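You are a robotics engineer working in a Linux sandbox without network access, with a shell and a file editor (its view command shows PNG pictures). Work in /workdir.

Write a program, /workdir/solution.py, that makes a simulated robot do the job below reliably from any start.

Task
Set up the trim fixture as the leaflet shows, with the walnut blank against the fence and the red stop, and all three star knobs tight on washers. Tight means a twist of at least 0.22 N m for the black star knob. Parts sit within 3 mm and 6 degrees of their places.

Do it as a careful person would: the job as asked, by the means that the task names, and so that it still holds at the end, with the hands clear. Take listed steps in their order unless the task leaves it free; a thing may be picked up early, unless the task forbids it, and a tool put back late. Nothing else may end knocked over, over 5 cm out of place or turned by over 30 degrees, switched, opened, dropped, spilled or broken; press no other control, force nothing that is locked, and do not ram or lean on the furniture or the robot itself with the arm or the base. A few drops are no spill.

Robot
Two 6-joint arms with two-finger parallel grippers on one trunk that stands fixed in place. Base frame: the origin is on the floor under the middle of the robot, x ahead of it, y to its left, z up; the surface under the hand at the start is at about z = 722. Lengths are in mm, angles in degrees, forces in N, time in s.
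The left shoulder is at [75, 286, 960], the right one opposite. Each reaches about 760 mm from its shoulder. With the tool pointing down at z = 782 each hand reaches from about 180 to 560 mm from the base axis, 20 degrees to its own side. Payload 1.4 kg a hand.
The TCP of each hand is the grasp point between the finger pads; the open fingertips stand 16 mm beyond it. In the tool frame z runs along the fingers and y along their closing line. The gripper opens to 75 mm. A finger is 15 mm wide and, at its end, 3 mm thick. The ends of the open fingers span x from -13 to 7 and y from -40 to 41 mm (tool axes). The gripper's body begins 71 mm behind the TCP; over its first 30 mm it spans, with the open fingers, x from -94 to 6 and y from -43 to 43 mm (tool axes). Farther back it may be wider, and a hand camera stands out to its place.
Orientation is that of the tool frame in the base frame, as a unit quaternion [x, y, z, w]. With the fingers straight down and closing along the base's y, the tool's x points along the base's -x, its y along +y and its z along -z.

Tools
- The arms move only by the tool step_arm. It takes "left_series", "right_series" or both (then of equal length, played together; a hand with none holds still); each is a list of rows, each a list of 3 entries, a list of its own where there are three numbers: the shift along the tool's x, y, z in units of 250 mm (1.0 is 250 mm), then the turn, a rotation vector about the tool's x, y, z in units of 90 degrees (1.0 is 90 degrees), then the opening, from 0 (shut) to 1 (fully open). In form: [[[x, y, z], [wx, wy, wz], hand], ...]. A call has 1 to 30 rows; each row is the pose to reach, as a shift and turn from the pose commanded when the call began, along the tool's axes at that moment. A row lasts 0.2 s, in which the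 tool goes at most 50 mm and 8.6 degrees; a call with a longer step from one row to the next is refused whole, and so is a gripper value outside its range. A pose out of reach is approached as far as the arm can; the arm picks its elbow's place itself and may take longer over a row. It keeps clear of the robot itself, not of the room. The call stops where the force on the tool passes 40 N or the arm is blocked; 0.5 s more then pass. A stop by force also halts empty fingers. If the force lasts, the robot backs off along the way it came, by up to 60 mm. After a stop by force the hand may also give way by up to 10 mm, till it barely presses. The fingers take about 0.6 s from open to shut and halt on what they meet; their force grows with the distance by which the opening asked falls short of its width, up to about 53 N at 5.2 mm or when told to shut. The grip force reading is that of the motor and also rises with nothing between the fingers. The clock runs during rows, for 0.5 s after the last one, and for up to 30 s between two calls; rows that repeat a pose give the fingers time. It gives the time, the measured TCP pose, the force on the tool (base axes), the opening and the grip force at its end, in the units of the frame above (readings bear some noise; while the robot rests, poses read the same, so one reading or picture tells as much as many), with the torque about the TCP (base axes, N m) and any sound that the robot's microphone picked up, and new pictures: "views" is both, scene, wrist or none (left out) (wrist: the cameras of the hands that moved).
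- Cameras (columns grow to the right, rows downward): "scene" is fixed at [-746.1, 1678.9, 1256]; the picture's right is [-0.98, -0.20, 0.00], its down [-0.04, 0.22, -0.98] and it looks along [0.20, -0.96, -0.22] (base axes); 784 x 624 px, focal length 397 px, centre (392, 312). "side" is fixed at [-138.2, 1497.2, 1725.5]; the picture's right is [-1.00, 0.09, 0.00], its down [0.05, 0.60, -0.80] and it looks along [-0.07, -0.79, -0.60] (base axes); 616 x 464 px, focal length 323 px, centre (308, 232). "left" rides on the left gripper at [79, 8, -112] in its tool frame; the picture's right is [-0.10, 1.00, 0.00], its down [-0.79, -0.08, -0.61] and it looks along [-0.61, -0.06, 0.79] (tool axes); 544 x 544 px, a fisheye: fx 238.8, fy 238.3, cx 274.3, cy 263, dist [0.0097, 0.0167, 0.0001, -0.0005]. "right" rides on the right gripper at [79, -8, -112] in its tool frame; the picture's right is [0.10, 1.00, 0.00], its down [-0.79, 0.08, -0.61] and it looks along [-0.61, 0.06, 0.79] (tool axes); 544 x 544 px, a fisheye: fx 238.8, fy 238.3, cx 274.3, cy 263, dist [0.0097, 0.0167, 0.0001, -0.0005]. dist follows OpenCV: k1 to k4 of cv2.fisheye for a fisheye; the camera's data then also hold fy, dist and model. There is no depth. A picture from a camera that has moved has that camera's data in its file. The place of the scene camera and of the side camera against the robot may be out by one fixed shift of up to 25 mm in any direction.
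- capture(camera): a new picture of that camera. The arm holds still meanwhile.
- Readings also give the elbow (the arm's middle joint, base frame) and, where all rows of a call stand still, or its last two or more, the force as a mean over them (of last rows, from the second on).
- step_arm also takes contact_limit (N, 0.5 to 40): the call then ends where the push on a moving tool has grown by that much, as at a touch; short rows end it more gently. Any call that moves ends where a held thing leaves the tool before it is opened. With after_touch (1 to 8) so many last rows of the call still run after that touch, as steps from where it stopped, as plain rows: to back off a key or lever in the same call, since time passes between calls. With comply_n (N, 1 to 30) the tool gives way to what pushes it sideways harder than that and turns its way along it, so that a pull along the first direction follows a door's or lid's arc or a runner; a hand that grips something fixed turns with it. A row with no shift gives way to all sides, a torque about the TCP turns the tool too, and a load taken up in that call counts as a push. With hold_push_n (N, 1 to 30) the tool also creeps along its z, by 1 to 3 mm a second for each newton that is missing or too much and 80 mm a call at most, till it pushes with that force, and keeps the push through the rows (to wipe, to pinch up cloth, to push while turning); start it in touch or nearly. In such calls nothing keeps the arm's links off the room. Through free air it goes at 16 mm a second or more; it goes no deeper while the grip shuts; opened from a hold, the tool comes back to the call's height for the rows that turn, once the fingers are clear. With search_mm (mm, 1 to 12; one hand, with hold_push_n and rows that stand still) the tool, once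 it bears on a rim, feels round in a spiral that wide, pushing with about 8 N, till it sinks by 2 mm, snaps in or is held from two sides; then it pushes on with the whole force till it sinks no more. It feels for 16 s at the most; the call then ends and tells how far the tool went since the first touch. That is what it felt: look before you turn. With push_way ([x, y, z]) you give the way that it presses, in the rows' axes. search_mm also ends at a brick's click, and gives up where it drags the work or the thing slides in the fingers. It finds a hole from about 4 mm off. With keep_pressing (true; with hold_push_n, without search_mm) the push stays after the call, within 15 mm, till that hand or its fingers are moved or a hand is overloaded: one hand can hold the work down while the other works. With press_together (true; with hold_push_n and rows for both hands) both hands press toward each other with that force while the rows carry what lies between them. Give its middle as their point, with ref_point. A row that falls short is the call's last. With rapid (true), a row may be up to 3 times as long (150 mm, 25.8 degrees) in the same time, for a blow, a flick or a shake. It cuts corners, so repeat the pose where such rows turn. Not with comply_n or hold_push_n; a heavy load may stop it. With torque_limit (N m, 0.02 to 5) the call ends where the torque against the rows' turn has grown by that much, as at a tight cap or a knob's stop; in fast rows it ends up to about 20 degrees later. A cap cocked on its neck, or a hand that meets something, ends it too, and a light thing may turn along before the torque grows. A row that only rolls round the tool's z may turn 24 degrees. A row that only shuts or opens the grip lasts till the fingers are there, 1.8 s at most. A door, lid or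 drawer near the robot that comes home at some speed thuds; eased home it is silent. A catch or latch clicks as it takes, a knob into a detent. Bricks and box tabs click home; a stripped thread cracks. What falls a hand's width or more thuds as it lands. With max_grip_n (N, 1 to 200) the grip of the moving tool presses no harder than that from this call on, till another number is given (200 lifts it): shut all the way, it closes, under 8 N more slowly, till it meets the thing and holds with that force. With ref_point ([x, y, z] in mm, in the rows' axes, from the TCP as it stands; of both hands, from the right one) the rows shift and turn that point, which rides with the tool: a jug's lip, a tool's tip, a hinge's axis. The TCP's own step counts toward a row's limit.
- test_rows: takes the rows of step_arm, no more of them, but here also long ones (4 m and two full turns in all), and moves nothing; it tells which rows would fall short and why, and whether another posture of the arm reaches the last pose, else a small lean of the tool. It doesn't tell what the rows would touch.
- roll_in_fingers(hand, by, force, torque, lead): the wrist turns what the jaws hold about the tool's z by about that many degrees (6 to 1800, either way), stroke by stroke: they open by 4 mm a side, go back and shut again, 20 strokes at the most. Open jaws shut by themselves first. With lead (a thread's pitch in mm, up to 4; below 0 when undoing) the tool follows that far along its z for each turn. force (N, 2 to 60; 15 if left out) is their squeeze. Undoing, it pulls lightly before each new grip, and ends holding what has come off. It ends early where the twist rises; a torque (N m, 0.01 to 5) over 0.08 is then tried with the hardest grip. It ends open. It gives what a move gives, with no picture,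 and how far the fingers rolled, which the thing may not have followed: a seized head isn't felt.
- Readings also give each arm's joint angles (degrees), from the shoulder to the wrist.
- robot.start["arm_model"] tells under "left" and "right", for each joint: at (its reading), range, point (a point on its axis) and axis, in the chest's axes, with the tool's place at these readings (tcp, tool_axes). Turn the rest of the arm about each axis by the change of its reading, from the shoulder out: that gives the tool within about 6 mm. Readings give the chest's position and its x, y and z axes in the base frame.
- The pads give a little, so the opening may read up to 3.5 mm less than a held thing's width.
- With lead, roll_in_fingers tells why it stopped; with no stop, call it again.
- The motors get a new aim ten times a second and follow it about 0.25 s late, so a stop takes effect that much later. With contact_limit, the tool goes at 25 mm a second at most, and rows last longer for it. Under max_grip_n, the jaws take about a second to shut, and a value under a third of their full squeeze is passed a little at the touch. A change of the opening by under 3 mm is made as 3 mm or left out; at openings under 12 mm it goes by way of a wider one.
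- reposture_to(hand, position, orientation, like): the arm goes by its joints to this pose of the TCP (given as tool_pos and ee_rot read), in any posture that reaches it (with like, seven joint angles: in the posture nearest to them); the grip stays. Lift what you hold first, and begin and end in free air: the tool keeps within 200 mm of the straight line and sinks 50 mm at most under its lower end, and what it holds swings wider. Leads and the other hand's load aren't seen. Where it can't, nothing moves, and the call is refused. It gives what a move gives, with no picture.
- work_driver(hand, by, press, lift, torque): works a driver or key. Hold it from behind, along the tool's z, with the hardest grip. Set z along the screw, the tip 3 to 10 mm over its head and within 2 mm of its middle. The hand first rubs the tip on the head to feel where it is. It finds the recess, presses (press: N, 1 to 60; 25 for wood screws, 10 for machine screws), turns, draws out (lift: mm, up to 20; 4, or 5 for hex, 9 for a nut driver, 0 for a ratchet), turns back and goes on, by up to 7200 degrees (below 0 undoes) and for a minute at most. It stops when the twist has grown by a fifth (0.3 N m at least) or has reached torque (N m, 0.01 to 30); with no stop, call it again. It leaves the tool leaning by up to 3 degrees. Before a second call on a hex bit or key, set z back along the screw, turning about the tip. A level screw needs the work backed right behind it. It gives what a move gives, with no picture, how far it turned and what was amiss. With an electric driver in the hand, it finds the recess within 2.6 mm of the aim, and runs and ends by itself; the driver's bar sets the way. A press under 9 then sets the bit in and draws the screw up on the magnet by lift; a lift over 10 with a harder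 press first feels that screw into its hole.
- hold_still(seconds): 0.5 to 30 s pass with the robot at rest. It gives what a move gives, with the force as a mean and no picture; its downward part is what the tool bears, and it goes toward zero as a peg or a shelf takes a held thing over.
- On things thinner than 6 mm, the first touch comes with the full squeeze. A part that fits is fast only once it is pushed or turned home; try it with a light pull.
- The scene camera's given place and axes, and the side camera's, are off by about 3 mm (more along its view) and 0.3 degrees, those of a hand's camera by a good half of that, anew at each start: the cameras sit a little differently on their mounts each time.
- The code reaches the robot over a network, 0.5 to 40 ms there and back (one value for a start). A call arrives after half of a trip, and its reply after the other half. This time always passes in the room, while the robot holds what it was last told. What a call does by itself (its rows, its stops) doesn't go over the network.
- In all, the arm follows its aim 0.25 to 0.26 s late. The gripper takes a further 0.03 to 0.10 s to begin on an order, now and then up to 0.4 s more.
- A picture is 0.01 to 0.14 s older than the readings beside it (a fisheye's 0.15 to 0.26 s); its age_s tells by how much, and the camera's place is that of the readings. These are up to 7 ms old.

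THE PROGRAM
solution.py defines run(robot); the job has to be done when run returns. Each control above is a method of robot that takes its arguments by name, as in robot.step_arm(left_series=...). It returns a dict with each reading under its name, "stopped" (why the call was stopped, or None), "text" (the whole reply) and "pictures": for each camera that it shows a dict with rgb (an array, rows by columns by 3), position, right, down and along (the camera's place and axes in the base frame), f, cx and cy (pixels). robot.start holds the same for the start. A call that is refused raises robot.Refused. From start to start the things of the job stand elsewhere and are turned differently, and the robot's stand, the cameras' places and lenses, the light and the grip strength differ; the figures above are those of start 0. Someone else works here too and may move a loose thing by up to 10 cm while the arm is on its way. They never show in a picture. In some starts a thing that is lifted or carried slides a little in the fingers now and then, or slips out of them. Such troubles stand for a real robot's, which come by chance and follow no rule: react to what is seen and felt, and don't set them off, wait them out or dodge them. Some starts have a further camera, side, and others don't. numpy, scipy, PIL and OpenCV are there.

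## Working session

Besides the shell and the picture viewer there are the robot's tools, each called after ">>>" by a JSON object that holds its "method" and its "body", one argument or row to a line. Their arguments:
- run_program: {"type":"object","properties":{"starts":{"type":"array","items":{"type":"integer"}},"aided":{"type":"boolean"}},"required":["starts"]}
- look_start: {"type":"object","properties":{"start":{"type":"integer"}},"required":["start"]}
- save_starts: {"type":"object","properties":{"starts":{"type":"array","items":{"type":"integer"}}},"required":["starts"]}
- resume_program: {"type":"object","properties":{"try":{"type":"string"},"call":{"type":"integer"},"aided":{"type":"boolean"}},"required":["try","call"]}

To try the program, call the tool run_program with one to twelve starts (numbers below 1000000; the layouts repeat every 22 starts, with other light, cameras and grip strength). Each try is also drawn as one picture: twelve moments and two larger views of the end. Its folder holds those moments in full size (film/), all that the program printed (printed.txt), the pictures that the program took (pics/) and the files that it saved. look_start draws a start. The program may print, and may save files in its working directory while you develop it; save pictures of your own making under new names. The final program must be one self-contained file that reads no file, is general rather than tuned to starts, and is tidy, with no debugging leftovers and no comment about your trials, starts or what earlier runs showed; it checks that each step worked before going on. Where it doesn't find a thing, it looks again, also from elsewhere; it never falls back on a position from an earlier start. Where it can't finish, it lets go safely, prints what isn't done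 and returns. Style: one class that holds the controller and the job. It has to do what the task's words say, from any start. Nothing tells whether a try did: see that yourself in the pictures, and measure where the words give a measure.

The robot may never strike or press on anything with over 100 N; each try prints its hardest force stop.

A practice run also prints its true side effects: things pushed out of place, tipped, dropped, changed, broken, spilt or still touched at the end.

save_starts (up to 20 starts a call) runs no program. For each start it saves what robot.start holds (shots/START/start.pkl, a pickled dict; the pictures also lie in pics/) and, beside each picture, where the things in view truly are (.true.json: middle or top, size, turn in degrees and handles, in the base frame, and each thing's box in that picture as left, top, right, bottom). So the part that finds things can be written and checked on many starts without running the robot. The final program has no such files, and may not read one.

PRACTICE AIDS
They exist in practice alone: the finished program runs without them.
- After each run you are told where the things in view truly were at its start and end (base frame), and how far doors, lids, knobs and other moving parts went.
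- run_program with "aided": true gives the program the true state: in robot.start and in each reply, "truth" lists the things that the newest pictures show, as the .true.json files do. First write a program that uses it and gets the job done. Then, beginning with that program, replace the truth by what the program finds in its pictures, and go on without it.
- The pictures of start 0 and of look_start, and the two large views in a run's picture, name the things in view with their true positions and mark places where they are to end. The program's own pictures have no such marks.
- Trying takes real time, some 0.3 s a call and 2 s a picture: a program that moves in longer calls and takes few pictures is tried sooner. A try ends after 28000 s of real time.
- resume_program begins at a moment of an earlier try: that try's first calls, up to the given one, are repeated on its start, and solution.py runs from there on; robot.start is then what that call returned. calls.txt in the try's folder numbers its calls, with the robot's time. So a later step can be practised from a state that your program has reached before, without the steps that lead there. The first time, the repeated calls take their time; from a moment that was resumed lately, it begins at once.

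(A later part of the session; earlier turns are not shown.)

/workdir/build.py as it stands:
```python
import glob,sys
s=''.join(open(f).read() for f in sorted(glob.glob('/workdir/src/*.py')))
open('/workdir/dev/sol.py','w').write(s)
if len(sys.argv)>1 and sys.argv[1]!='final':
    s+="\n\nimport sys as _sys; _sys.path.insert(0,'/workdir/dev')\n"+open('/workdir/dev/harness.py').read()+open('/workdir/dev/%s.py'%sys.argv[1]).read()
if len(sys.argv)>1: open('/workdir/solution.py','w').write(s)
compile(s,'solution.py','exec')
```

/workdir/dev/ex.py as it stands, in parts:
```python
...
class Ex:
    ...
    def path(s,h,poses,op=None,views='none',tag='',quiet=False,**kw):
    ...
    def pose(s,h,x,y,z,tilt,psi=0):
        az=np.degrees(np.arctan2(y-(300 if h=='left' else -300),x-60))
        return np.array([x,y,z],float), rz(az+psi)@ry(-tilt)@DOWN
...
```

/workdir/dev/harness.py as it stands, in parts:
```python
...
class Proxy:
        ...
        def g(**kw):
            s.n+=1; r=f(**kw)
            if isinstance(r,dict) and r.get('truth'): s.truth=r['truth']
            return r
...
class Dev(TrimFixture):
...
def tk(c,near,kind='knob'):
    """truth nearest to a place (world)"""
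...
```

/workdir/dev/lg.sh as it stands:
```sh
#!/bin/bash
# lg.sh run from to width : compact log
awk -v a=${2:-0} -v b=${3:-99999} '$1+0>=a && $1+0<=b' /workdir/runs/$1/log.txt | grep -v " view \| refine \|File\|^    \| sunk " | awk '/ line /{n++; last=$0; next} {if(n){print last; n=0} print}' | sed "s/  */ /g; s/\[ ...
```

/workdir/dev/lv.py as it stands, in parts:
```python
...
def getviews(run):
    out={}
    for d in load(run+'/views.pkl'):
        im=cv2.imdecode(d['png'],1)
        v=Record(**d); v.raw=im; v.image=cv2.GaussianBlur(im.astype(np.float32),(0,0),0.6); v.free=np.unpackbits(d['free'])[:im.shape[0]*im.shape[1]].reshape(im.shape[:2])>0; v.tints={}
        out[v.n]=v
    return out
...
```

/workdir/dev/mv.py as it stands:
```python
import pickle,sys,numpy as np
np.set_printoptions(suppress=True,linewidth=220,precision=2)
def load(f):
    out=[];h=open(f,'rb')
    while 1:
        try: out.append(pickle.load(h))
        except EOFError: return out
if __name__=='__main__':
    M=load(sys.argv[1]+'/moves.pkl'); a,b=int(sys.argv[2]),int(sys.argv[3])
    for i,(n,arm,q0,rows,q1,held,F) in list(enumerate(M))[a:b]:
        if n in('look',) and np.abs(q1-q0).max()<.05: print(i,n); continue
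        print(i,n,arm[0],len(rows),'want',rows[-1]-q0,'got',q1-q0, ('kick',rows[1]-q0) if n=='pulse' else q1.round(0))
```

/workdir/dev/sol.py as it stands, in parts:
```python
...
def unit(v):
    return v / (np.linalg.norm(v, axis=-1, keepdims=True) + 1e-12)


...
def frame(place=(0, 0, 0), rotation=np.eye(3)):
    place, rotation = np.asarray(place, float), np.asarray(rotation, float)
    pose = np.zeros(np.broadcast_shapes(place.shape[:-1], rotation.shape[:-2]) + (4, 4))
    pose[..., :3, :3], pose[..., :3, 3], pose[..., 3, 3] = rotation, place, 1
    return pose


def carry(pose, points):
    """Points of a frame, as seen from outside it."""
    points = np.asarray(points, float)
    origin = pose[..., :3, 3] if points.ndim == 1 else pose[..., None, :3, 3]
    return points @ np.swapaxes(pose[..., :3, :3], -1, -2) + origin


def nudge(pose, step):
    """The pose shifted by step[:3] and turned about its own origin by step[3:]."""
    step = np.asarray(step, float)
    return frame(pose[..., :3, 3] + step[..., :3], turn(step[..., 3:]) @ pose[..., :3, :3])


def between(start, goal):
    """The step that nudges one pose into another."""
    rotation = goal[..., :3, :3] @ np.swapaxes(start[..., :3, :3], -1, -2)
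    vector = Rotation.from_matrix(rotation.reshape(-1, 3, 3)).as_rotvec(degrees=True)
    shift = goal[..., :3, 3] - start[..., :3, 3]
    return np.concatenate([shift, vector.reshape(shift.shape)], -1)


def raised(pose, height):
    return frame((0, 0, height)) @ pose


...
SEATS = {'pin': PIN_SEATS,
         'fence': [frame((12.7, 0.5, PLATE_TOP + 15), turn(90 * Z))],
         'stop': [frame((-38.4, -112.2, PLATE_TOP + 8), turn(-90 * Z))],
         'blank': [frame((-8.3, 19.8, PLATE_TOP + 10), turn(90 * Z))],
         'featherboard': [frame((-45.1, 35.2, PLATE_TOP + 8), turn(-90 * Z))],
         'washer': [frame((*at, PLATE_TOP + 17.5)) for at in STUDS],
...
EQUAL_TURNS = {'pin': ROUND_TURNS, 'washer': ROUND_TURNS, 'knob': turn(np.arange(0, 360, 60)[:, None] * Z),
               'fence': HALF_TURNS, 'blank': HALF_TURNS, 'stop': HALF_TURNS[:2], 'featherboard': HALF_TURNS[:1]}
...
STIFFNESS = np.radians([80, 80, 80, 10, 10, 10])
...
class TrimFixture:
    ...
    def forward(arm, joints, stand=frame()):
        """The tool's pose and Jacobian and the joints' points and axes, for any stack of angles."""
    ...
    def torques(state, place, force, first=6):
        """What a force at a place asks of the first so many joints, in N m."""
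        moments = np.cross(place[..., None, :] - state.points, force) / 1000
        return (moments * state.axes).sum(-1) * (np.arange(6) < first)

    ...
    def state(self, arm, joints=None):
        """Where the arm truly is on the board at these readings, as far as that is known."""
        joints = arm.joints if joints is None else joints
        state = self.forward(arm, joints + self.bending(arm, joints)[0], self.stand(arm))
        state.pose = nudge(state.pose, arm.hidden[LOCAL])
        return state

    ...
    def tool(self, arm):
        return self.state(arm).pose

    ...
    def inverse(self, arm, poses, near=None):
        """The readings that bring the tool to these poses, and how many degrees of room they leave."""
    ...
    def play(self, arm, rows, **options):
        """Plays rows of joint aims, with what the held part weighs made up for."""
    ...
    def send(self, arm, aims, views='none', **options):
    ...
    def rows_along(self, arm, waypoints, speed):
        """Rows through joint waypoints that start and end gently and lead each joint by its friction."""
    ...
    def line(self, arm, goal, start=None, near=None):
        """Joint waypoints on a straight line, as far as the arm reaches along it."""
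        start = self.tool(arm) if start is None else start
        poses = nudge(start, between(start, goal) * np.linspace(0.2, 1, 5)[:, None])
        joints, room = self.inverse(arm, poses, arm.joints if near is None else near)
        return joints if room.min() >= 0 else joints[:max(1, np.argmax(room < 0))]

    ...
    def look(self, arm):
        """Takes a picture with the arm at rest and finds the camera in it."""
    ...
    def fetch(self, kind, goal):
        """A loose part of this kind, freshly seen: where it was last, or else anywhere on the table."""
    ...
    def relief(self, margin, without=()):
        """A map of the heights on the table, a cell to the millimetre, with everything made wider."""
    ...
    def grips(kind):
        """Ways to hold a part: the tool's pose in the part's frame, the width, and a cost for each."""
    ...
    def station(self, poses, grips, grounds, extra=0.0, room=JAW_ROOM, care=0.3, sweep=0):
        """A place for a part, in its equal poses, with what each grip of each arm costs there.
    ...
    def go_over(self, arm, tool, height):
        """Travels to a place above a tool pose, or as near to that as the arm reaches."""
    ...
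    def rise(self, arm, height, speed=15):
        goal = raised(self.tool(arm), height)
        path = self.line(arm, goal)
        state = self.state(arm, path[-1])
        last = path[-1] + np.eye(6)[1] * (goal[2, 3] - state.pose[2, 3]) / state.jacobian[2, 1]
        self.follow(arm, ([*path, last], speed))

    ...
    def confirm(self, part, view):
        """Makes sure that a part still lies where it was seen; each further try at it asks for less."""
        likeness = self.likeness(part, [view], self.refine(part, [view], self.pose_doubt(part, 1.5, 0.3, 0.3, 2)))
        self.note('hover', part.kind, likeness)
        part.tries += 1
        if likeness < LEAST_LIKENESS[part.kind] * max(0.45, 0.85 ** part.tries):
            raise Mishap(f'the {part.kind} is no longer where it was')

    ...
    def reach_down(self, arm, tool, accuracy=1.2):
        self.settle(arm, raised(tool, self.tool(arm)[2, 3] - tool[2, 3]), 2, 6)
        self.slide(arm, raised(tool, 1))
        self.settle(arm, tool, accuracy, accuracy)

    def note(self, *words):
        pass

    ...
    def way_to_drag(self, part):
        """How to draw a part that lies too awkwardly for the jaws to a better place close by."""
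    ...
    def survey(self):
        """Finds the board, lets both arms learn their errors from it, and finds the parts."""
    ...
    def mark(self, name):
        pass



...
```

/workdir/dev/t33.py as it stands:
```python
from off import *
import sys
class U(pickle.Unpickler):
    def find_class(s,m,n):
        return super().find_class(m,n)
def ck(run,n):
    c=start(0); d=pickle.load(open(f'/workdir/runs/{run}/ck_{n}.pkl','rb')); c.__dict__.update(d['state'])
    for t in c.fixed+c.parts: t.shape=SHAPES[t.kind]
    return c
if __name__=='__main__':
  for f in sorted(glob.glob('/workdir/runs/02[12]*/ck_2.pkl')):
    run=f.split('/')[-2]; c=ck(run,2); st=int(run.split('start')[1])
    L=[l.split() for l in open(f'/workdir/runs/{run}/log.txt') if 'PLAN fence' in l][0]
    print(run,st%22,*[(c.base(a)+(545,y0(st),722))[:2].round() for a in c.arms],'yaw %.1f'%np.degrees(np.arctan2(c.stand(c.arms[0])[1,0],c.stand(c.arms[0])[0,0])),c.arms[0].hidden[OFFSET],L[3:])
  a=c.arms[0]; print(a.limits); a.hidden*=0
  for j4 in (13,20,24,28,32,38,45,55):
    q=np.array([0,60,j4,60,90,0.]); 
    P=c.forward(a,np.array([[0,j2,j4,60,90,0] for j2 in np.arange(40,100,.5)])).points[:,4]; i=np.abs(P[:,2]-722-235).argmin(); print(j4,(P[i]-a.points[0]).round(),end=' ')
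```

```bash
cd /workdir/dev; export OMP_NUM_THREADS=1 OPENBLAS_NUM_THREADS=1; cat > t34.py <<'E'
from t33 import *
for run in sys.argv[1:]:
    c=ck(run,2); p=[t for t in c.parts if t.kind=='fence'][0]; g=c.grips('fence'); gr=[c.relief(m,[p]) for m in(2,6)]
    eq=frame(rotation=EQUAL_TURNS['fence']); print(run,[(t.kind[:2],t.pose[:2,3].round().tolist()) for t in c.parts if t.kind in('stop','blank','featherboard')])
    pitch=np.degrees(np.arctan2(g.poses[:,0,2],-g.poses[:,2,2])).round(); x=carry(g.poses,(-2,0,3))[:,0].round(); side=np.sign(g.poses[:,1,1])
    for name,poses in (('pick',p.pose@eq),('place',raised(SEATS['fence'][0],2)@eq),('place3',nudge(raised(SEATS['fence'][0],2)@eq,(0,0,0,0,-3,0)))):
        s=c.station(poses,g,gr,0,6 if name=='pick' else 3,.3 if name=='pick' else 1)
        for xx in (-60,-30,0,30,60):
            m=(x==xx)&(side>0)&(np.abs(pitch)<=45); print('  ',name,xx,' '.join('%4.1f'%v if v<99 else '   .' for v in s.cost[0][m][np.argsort(pitch[m])]))
E
python3 t34.py 022_start244 022_start256; cd ..; dev/lg.sh 022_start244 135 200 150
```

```text
022_start244 [('fe', [27.0, 387.0]), ('bl', [-0.0, 265.0]), ('st', [-210.0, -140.0])]
   pick -60    .    .    .    .    .    .    .  1.0  0.2  0.1  0.1  0.2  0.3  0.6  0.9  1.2  1.5  1.8  2.0
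   pick -30    .    .    .    .    .    .    .    .    .  0.3  0.1  0.2  0.3  0.6  0.9  1.2  1.5  1.8  2.0
   pick 0    .    .    .    .    .    .    .    .    .    .  0.7  0.2  0.3  0.5  0.9  1.2  1.5  1.8  2.0
   pick 30    .    .    .    .    .    .    .    .    .    .    .  2.4  0.4  0.5  0.9  1.2  1.5  1.8  2.0
   pick 60    .    .    .    .    .    .    .    .    .    .    .    .    .  0.9  0.9  1.2  1.5  1.8  2.0
   place -60  2.5  2.2  2.0  2.0  2.1  2.5  3.4  5.6    .  6.8  4.1  2.7  2.0  1.8  1.7  1.7  1.9  2.2  2.6
   place -30  2.5  2.2  1.9  1.8  1.7  1.8  2.2  2.9  4.7    .    .  5.1  3.1  2.3  1.9  1.8  1.9  2.1  2.4
   place 0  2.6  2.2  1.9  1.7  1.5  1.5  1.6  2.0  2.6  4.0  6.9    .  6.2  3.6  2.5  2.1  2.0  2.1  2.3
   place 30  3.0  2.4  2.0  1.7  1.5  1.4  1.4  1.5  1.8  2.3  3.4  5.7    .    .  4.2  2.8  2.3  2.2  2.3
   place 60  3.8  2.9  2.3  1.9  1.6  1.4  1.3  1.3  1.4  1.7  2.2  3.0  4.7    .    .  4.7  3.1  2.8  3.4
   place3 -60  3.8  2.3  2.0  1.8  1.7  1.7  2.0  2.6  3.8  2.3  1.6  1.3  1.1  1.1  1.3  1.5  1.8  2.1  2.5
   place3 -30  3.8  2.2  1.9  1.7  1.5  1.4  1.4  1.6  2.1  3.1  2.8  1.9  1.5  1.3  1.3  1.5  1.7  2.0  2.4
   place3 0  3.8  2.2  1.9  1.6  1.4  1.3  1.2  1.2  1.4  1.8  2.6  3.6  2.2  1.7  1.5  1.5  1.7  2.0  2.3
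   place3 30  3.9  2.2  1.9  1.6  1.4  1.2  1.1  1.1  1.1  1.3  1.7  2.3  3.5  2.7  2.0  1.7  1.8  2.0  2.3
   place3 60  3.1  2.4  2.0  1.6  1.4  1.2  1.1  1.0  1.0  1.0  1.2  1.6  2.1  3.0  3.2  2.3  2.0  2.4  3.3
022_start256 [('fe', [-44.0, 394.0]), ('bl', [-0.0, 265.0]), ('st', [-227.0, 37.0])]
   pick -60    .    .    .    .    .    .    .    .  1.3  0.1  0.1  0.1  0.2  0.4  0.7  1.1  1.4  1.6  1.9
   pick -30    .    .    .    .    .    .    .    .    .    .  0.3  0.1  0.2  0.4  0.7  1.0  1.3  1.6  1.8
   pick 0    .    .    .    .    .    .    .    .    .    .    .  0.8  0.2  0.4  0.7  1.0  1.3  1.6  1.8
   pick 30    .    .    .    .    .    .    .    .    .    .    .    .  3.0  0.5  0.7  1.0  1.3  1.6  1.8
   pick 60    .    .    .    .    .    .    .    .    .    .    .    .    .    .  1.0  1.0  1.3  1.5  1.8
   place -60  7.3  7.7    .    .    .    .    .    .    .    .    .    .    .    .    .    .    .    .    .
   place -30  7.8  7.5  7.6    .    .    .    .    .    .    .    .    .    .    .    .    .    .  7.7  7.5
   place 0    .    .  7.9  7.9    .    .    .    .    .    .    .    .    .    .    .    .    .  8.0  6.9
   place 30    .    .    .    .    .    .    .    .    .    .    .    .    .    .    .    .    .    .  7.3
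   place 60    .    .    .    .    .    .    .    .    .    .    .    .    .    .    .    .    .    .    .
   place3 -60  5.7  4.2  4.2  4.5  5.3  7.1    .    .    .    .    .    .  5.3  4.1  3.5  3.4  3.5  3.8  4.3
   place3 -30  5.8  4.1  3.8  3.7  4.0  4.6  6.0    .    .    .    .    .    .  5.9  4.4  3.7  3.5  3.5  3.8
   place3 0  6.5  4.4  3.8  3.5  3.4  3.6  4.1  5.3  7.5    .    .    .    .    .  6.5  4.7  3.8  3.6  3.6
   place3 30  8.4  5.4  4.4  3.7  3.4  3.2  3.3  3.8  4.7  6.5    .    .    .    .    .  7.2  5.0  4.0  3.7
   place3 60    .  8.1  5.9  4.5  3.8  3.3  3.1  3.2  3.5  4.3  5.7    .    .    .    .    .  7.9  5.7  5.2
140 line 2 [-0.1 -0.2 0. -0.5 0.8 -0. ] 5.03
142 entered [4.1 2.6 3. 0.6 -1.2 -0. ] [-0.4 -1.2 1.9]
149 line 2 [-0.4 0.3 0. 0.6 -0.5 0.9] 2.52
151 entered [2.3 1.3 -11.5 0.2 -0.5 0.1] [1.8 1. -0.9]
154 SEAT pin 0.35 [0.1 -0.1 -1. 0. -0.1 -0. ]
154 seat-truth 1 [12.8 -100.2 41. ] ([13, -100, 42], -75, 0)
154 == CKPT 2 t=311 real=453 cpu=41
159 fetch fence [-0. 205.7 25. ] [((0.6), [-0.4, 205.4, 27.1])]
159 PLAN fence
159 DRAG left 0.19 [2.2 207.4 59.4] [-85.6 243.7 59.4] [0.3 0. -1. ]
161 hover fence 0.39
161 hover-truth [-0.4 205.4 26.9] ([0, 205, 27], 0, 0)
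164 pressed [-32.9 -0.5 -11.4 -0.5 6.4 0.6] [-0.2 -0.4 1.6]
170 fetch fence [-88.1 241.8 25. ] [((0.54), [-45, 223.7, 27.2])]
170 PLAN fence left 5.98 0.54 1
172 hover fence 0.56
172 hover-truth [-45.1 223.8 27. ] ([-45, 223, 27], 1, 0)
177 gripped 29.6 [-1.2 -0.3 -0.2 0.3 0.4 -0.2]
185 line 1 [-0.3 0. 0. -0.1 0.4 -0. ] 6.22
187 entered [2.2 -0.4 0.4 0.1 -0.8 0.1] [4.5 -0.1 3.4]
193 line 1 [-0.1 -0.2 0. -0.2 0.4 0. ] 3.01
198 entered [-0.1 0. -35.6 -0. 0. -0. ] [-3.4 0.7 -2.6]
```

```bash
cd /workdir; cat > dev/e7.py <<'E'
def run(robot):
    c=Dev(robot); c.survey(); c.mark('s')
    part=c.fetch('stop',SEATS['stop'][0]); way=c.way_to_drag(part)
    c.note('DRAG', way.arm.name, way.cost, way.path[0][:3, 3], way.path[-1][:3, 3], way.path[0][:3, 2])
    arm,start,end=way.arm,way.path[0],way.path[-1]
    arm.opening=0.0
    c.go_over(arm,start,30); c.confirm(part,c.look(arm)); c.reach_down(arm,raised(start,1),2); c.look(arm); c.note('down',between(start,c.tool(arm)),arm.force,tk(c,part.pose[:3,3],'stop'))
    push=8*(0.4*unit((end-start)[:3,3])-Z)
    first=c.inverse(arm,start,arm.joints)[0]
    rows=np.array([first]*4+c.rows_along(arm,[first,*c.line(arm,end,start)],4))
    states=c.state(arm,rows)
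    rows+=c.torques(states,carry(states.pose,(0,0,16)),push)/STIFFNESS*np.minimum(1,np.arange(1,len(rows)+1)/4)[:,None]
    for a,b in((0,1),(1,2),(2,4),(4,10),(10,16),(16,22)):
        c.play(arm,rows[a:b]); c.look(arm); c.note('rows',b,between(start,c.tool(arm)),arm.force,tk(c,part.pose[:3,3],'stop'))
        robot.capture(camera='scene')
    c.play(arm,[arm.joints]*2); c.rise(arm,80)
    q=arm.joints
    far=c.forward(arm,q).pose.copy(); far[2,3]+=100
    c.send(arm,[far]); 
    for k in range(3):
        c.send(arm,[frame((40,15,0))@arm.aim]); c.note(c.reply['text'][:500].replace('\n',' | '),arm.joints,between(arm.aim,c.forward(arm,arm.joints).pose))
    c.send(arm,[frame((-40,-15,0))@arm.aim]);c.send(arm,[frame((-40,-15,0))@arm.aim]);c.send(arm,[far,far]); c.note(list(c.reply),between(arm.aim,c.forward(arm,arm.joints).pose))
E
python3 build.py e7
```

```text
(no output)
```

```bash
cd /workdir/dev; export OMP_NUM_THREADS=1 OPENBLAS_NUM_THREADS=1; grep -A22 "CKPT 2" ../runs/022_start244/log.txt | sed 's/  */ /g' | cut -c1-120; python3 - <<'E'
from lv import *
for r,a,b in (('022_start244',159,175),('022_start256',145,175)):
    V=getviews('/workdir/runs/'+r)
    for v in V.values():
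        if a<=v.call<=b: print(r,v.n,v.call,[p[2,:3].round(2) for k,p,_,_ in v.parts if k=='fence'])
E
```

```text
154 == CKPT 2 t=311 real=453 cpu=41
157 view 48 l 224/392 [-0.3 0.1 -0. 0. -0.1 0. ]
159 view 49 l 113/159 [ 0.2 -0.7 -0. -0.1 0.1 -0. ]
159 refine fence 244/372 [ 1.6 0.3 0.1 -0. -0.1 -0. ] at [-26. 205.4 27.1]
159 refine fence 244/374 [ 2.9 0.3 0.1 -0. -0.1 -0. ] at [-24.7 205.4 27.1]
159 refine fence 287/418 [15.2 0.2 0.1 -0. -0.1 -0. ] at [ -0.5 205.4 27.1]
159 refine fence 287/418 [ 3.3 0.2 0.1 -0. -0.1 -0. ] at [ -0.4 205.4 27.1]
159 refine fence 288/417 [-8.6 0.2 0.1 -0. -0.1 -0. ] at [ -0.2 205.4 27.1]
159 refine fence 256/431 [-0.3 0.2 0.1 -0. -0.1 -0. ] at [ 20. 205.4 27.1]
159 refine fence 246/440 [ 4.6 0.2 0.1 -0. -0. -0. ] at [ 37. 205.3 27.1]
159 refine fence 246/440 [ 4.6 0.2 0.2 -0. -0.1 -0. ] at [ 37. 205.3 27.2]
159 refine fence 237/431 [ 0.4 0.2 0.1 -0. -0. -0. ] at [ 44.8 205.3 27.1]
159 refine fence 237/431 [ 0.4 0.2 0.2 -0. -0.1 -0. ] at [ 44.8 205.3 27.2]
159 refine fence 244/371 [ 3.1 0.3 0.1 -0. -0.1 -0. ] at [-24.5 205.4 27.1]
159 refine fence 244/371 [ 2.8 0.3 0.1 -0. -0.1 -0. ] at [-24.9 205.4 27.1]
159 refine fence 270/404 [14.7 0.2 0.1 -0. -0.1 -0. ] at [ -0.9 205.4 27.1]
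159 refine fence 270/404 [ 3.2 0.2 0.1 -0. -0.1 -0. ] at [ -0.5 205.4 27.1]
159 refine fence 270/404 [-8.4 0.3 0.1 -0. -0. -0. ] at [ -0. 205.4 27.1]
159 refine fence 257/420 [-0.4 0.2 0.1 -0. -0.1 -0. ] at [ 20. 205.4 27.1]
159 refine fence 247/429 [ 4.7 0.2 0.1 -0. -0. -0. ] at [ 37. 205.3 27.1]
159 refine fence 247/429 [ 4.7 0.2 0.2 -0. -0.1 -0. ] at [ 37. 205.3 27.2]
159 refine fence 241/423 [-2.3 0.2 0.1 -0. -0. -0. ] at [ 42. 205.3 27.1]
159 refine fence 241/423 [-2.3 0.2 0.2 -0. -0.1 -0. ] at [ 42. 205.3 27.2]
022_start244 49 159 []
022_start244 50 161 [array([-0.,  1., -0.])]
022_start244 51 168 []
022_start244 52 170 []
022_start244 53 172 [array([-0.  , -0.01,  1.  ])]
022_start256 43 145 []
022_start256 44 147 [array([-0.,  0.,  1.])]
022_start256 45 157 []
022_start256 46 159 []
022_start256 47 161 [array([-0.  ,  0.01,  1.  ])]
022_start256 48 169 []
022_start256 49 171 []
022_start256 50 173 [array([ 0.  , -0.01,  1.  ])]
```

>>> {"method": "run_program", "body": {
  "starts": [259],
  "aided": true
}}

```text
start 259: the program crashed; ended at 92 s after 45 calls; force stops 0; side effects: none; picture: runs/023_start259/film.png
truly, at the start (base frame, mm): brass dowel pin middle [460.0, -83.0, 759.0], turned -90.0 degrees; brass dowel pin middle [460.0, -127.0, 759.0], turned -90.0 degrees; beech fence bar middle [545.0, 445.0, 749.0], turned 0.0 degrees; red stop block middle [688.0, -31.0, 742.0], turned 118.0 degrees; walnut edging blank middle [545.0, 505.0, 744.0], turned 0.0 degrees; yellow featherboard middle [473.0, 613.0, 742.0], turned -139.0 degrees; thick steel washer middle [460.0, -22.0, 743.0], turned -90.0 degrees; thick steel washer middle [515.0, -22.0, 743.0], turned -90.0 degrees; thick steel washer middle [570.0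, -22.0, 743.0], turned -90.0 degrees; black star knob middle [362.0, -3.0, 734.0], turned 30.0 degrees; black star knob middle [507.0, -147.0, 746.0], turned 66.0 degrees; black star knob middle [620.0, -117.0, 746.0], turned -59.0 degrees; studded fixture plate middle [510.0, 240.0, 759.0], turned -90.0 degrees; fixture parts board middle [545.0, 240.0, 735.0], turned -90.0 degrees
truly, at the end (base frame, mm): brass dowel pin middle [460.0, -83.0, 759.0], turned -90.0 degrees; brass dowel pin middle [460.0, -127.0, 759.0], turned -90.0 degrees; beech fence bar middle [545.0, 445.0, 749.0], turned 0.0 degrees; red stop block middle [688.0, -31.0, 742.0], turned 118.0 degrees; walnut edging blank middle [545.0, 505.0, 744.0], turned 0.0 degrees; yellow featherboard middle [473.0, 613.0, 742.0], turned -139.0 degrees; thick steel washer middle [460.0, -22.0, 743.0], turned -90.0 degrees; thick steel washer middle [515.0, -22.0, 743.0], turned -90.0 degrees; thick steel washer middle [570.0, -22.0, 743.0], turned -90.0 degrees; black star knob middle [362.0, -3.0, 734.0], turned 30.0 degrees; black star knob middle [507.0, -147.0, 746.0], turned 66.0 degrees; black star knob middle [620.0, -117.0, 746.0], turned -60.0 degrees; fixture parts board middle [545.0, 240.0, 735.0], turned -90.0 degrees; trim fixture leaflet middle [820.0, 240.0, 855.0], turned -90.0 degrees; studded fixture plate middle [510.0, 240.0, 759.0], turned -90.0 degrees
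Traceback (most recent call last):
  File "solution.py", line 1795, in run
    c.play(arm,rows[a:b]); c.look(arm); c.note('rows',b,between(start,c.tool(arm)),arm.force,tk(c,part.pose[:3,3],'stop'))
    ~~~~~~^^^^^^^^^^^^^^^
  File "solution.py", line 1753, in play
    q0=arm.joints; super().play(arm,rows,**o)
                   ~~~~~~~~~~~~^^^^^^^^^^^^^^
  File "solution.py", line 393, in play
    self.send(arm, aims[first:first + 30], **options)
    ~~~~~~~~~^^^^^^^^^^^^^^^^^^^^^^^^^^^^^^^^^^^^^^^^
  File "solution.py", line 406, in send
    raise Mishap(f'the {arm.name} arm was stopped: {reason}')
<run_path>.Mishap: the right arm was stopped: stopped in row 2 (right hand): the arm was blocked (hand on something outside); the commanded pose is now the measured one
```

```bash
cd /workdir && wc -l src/*.py && ls runs | tail -20
```

```text
  221 src/00_head.py
   39 src/10_init.py
  105 src/20_kin.py
  140 src/30_motion.py
  274 src/40_vision.py
  140 src/45_find.py
  169 src/50_plan.py
   38 src/60_handle.py
  190 src/62_parts.py
  133 src/63_press.py
   94 src/65_knob.py
  166 src/70_job.py
    3 src/90_run.py
 1712 total
021_start221
021_start222
021_start224
021_start229
021_start232
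021_start237
021_start240
022_start242
022_start243
022_start244
022_start245
022_start247
022_start250
022_start251
022_start253
022_start254
022_start256
022_start259
022_start260
023_start259
```

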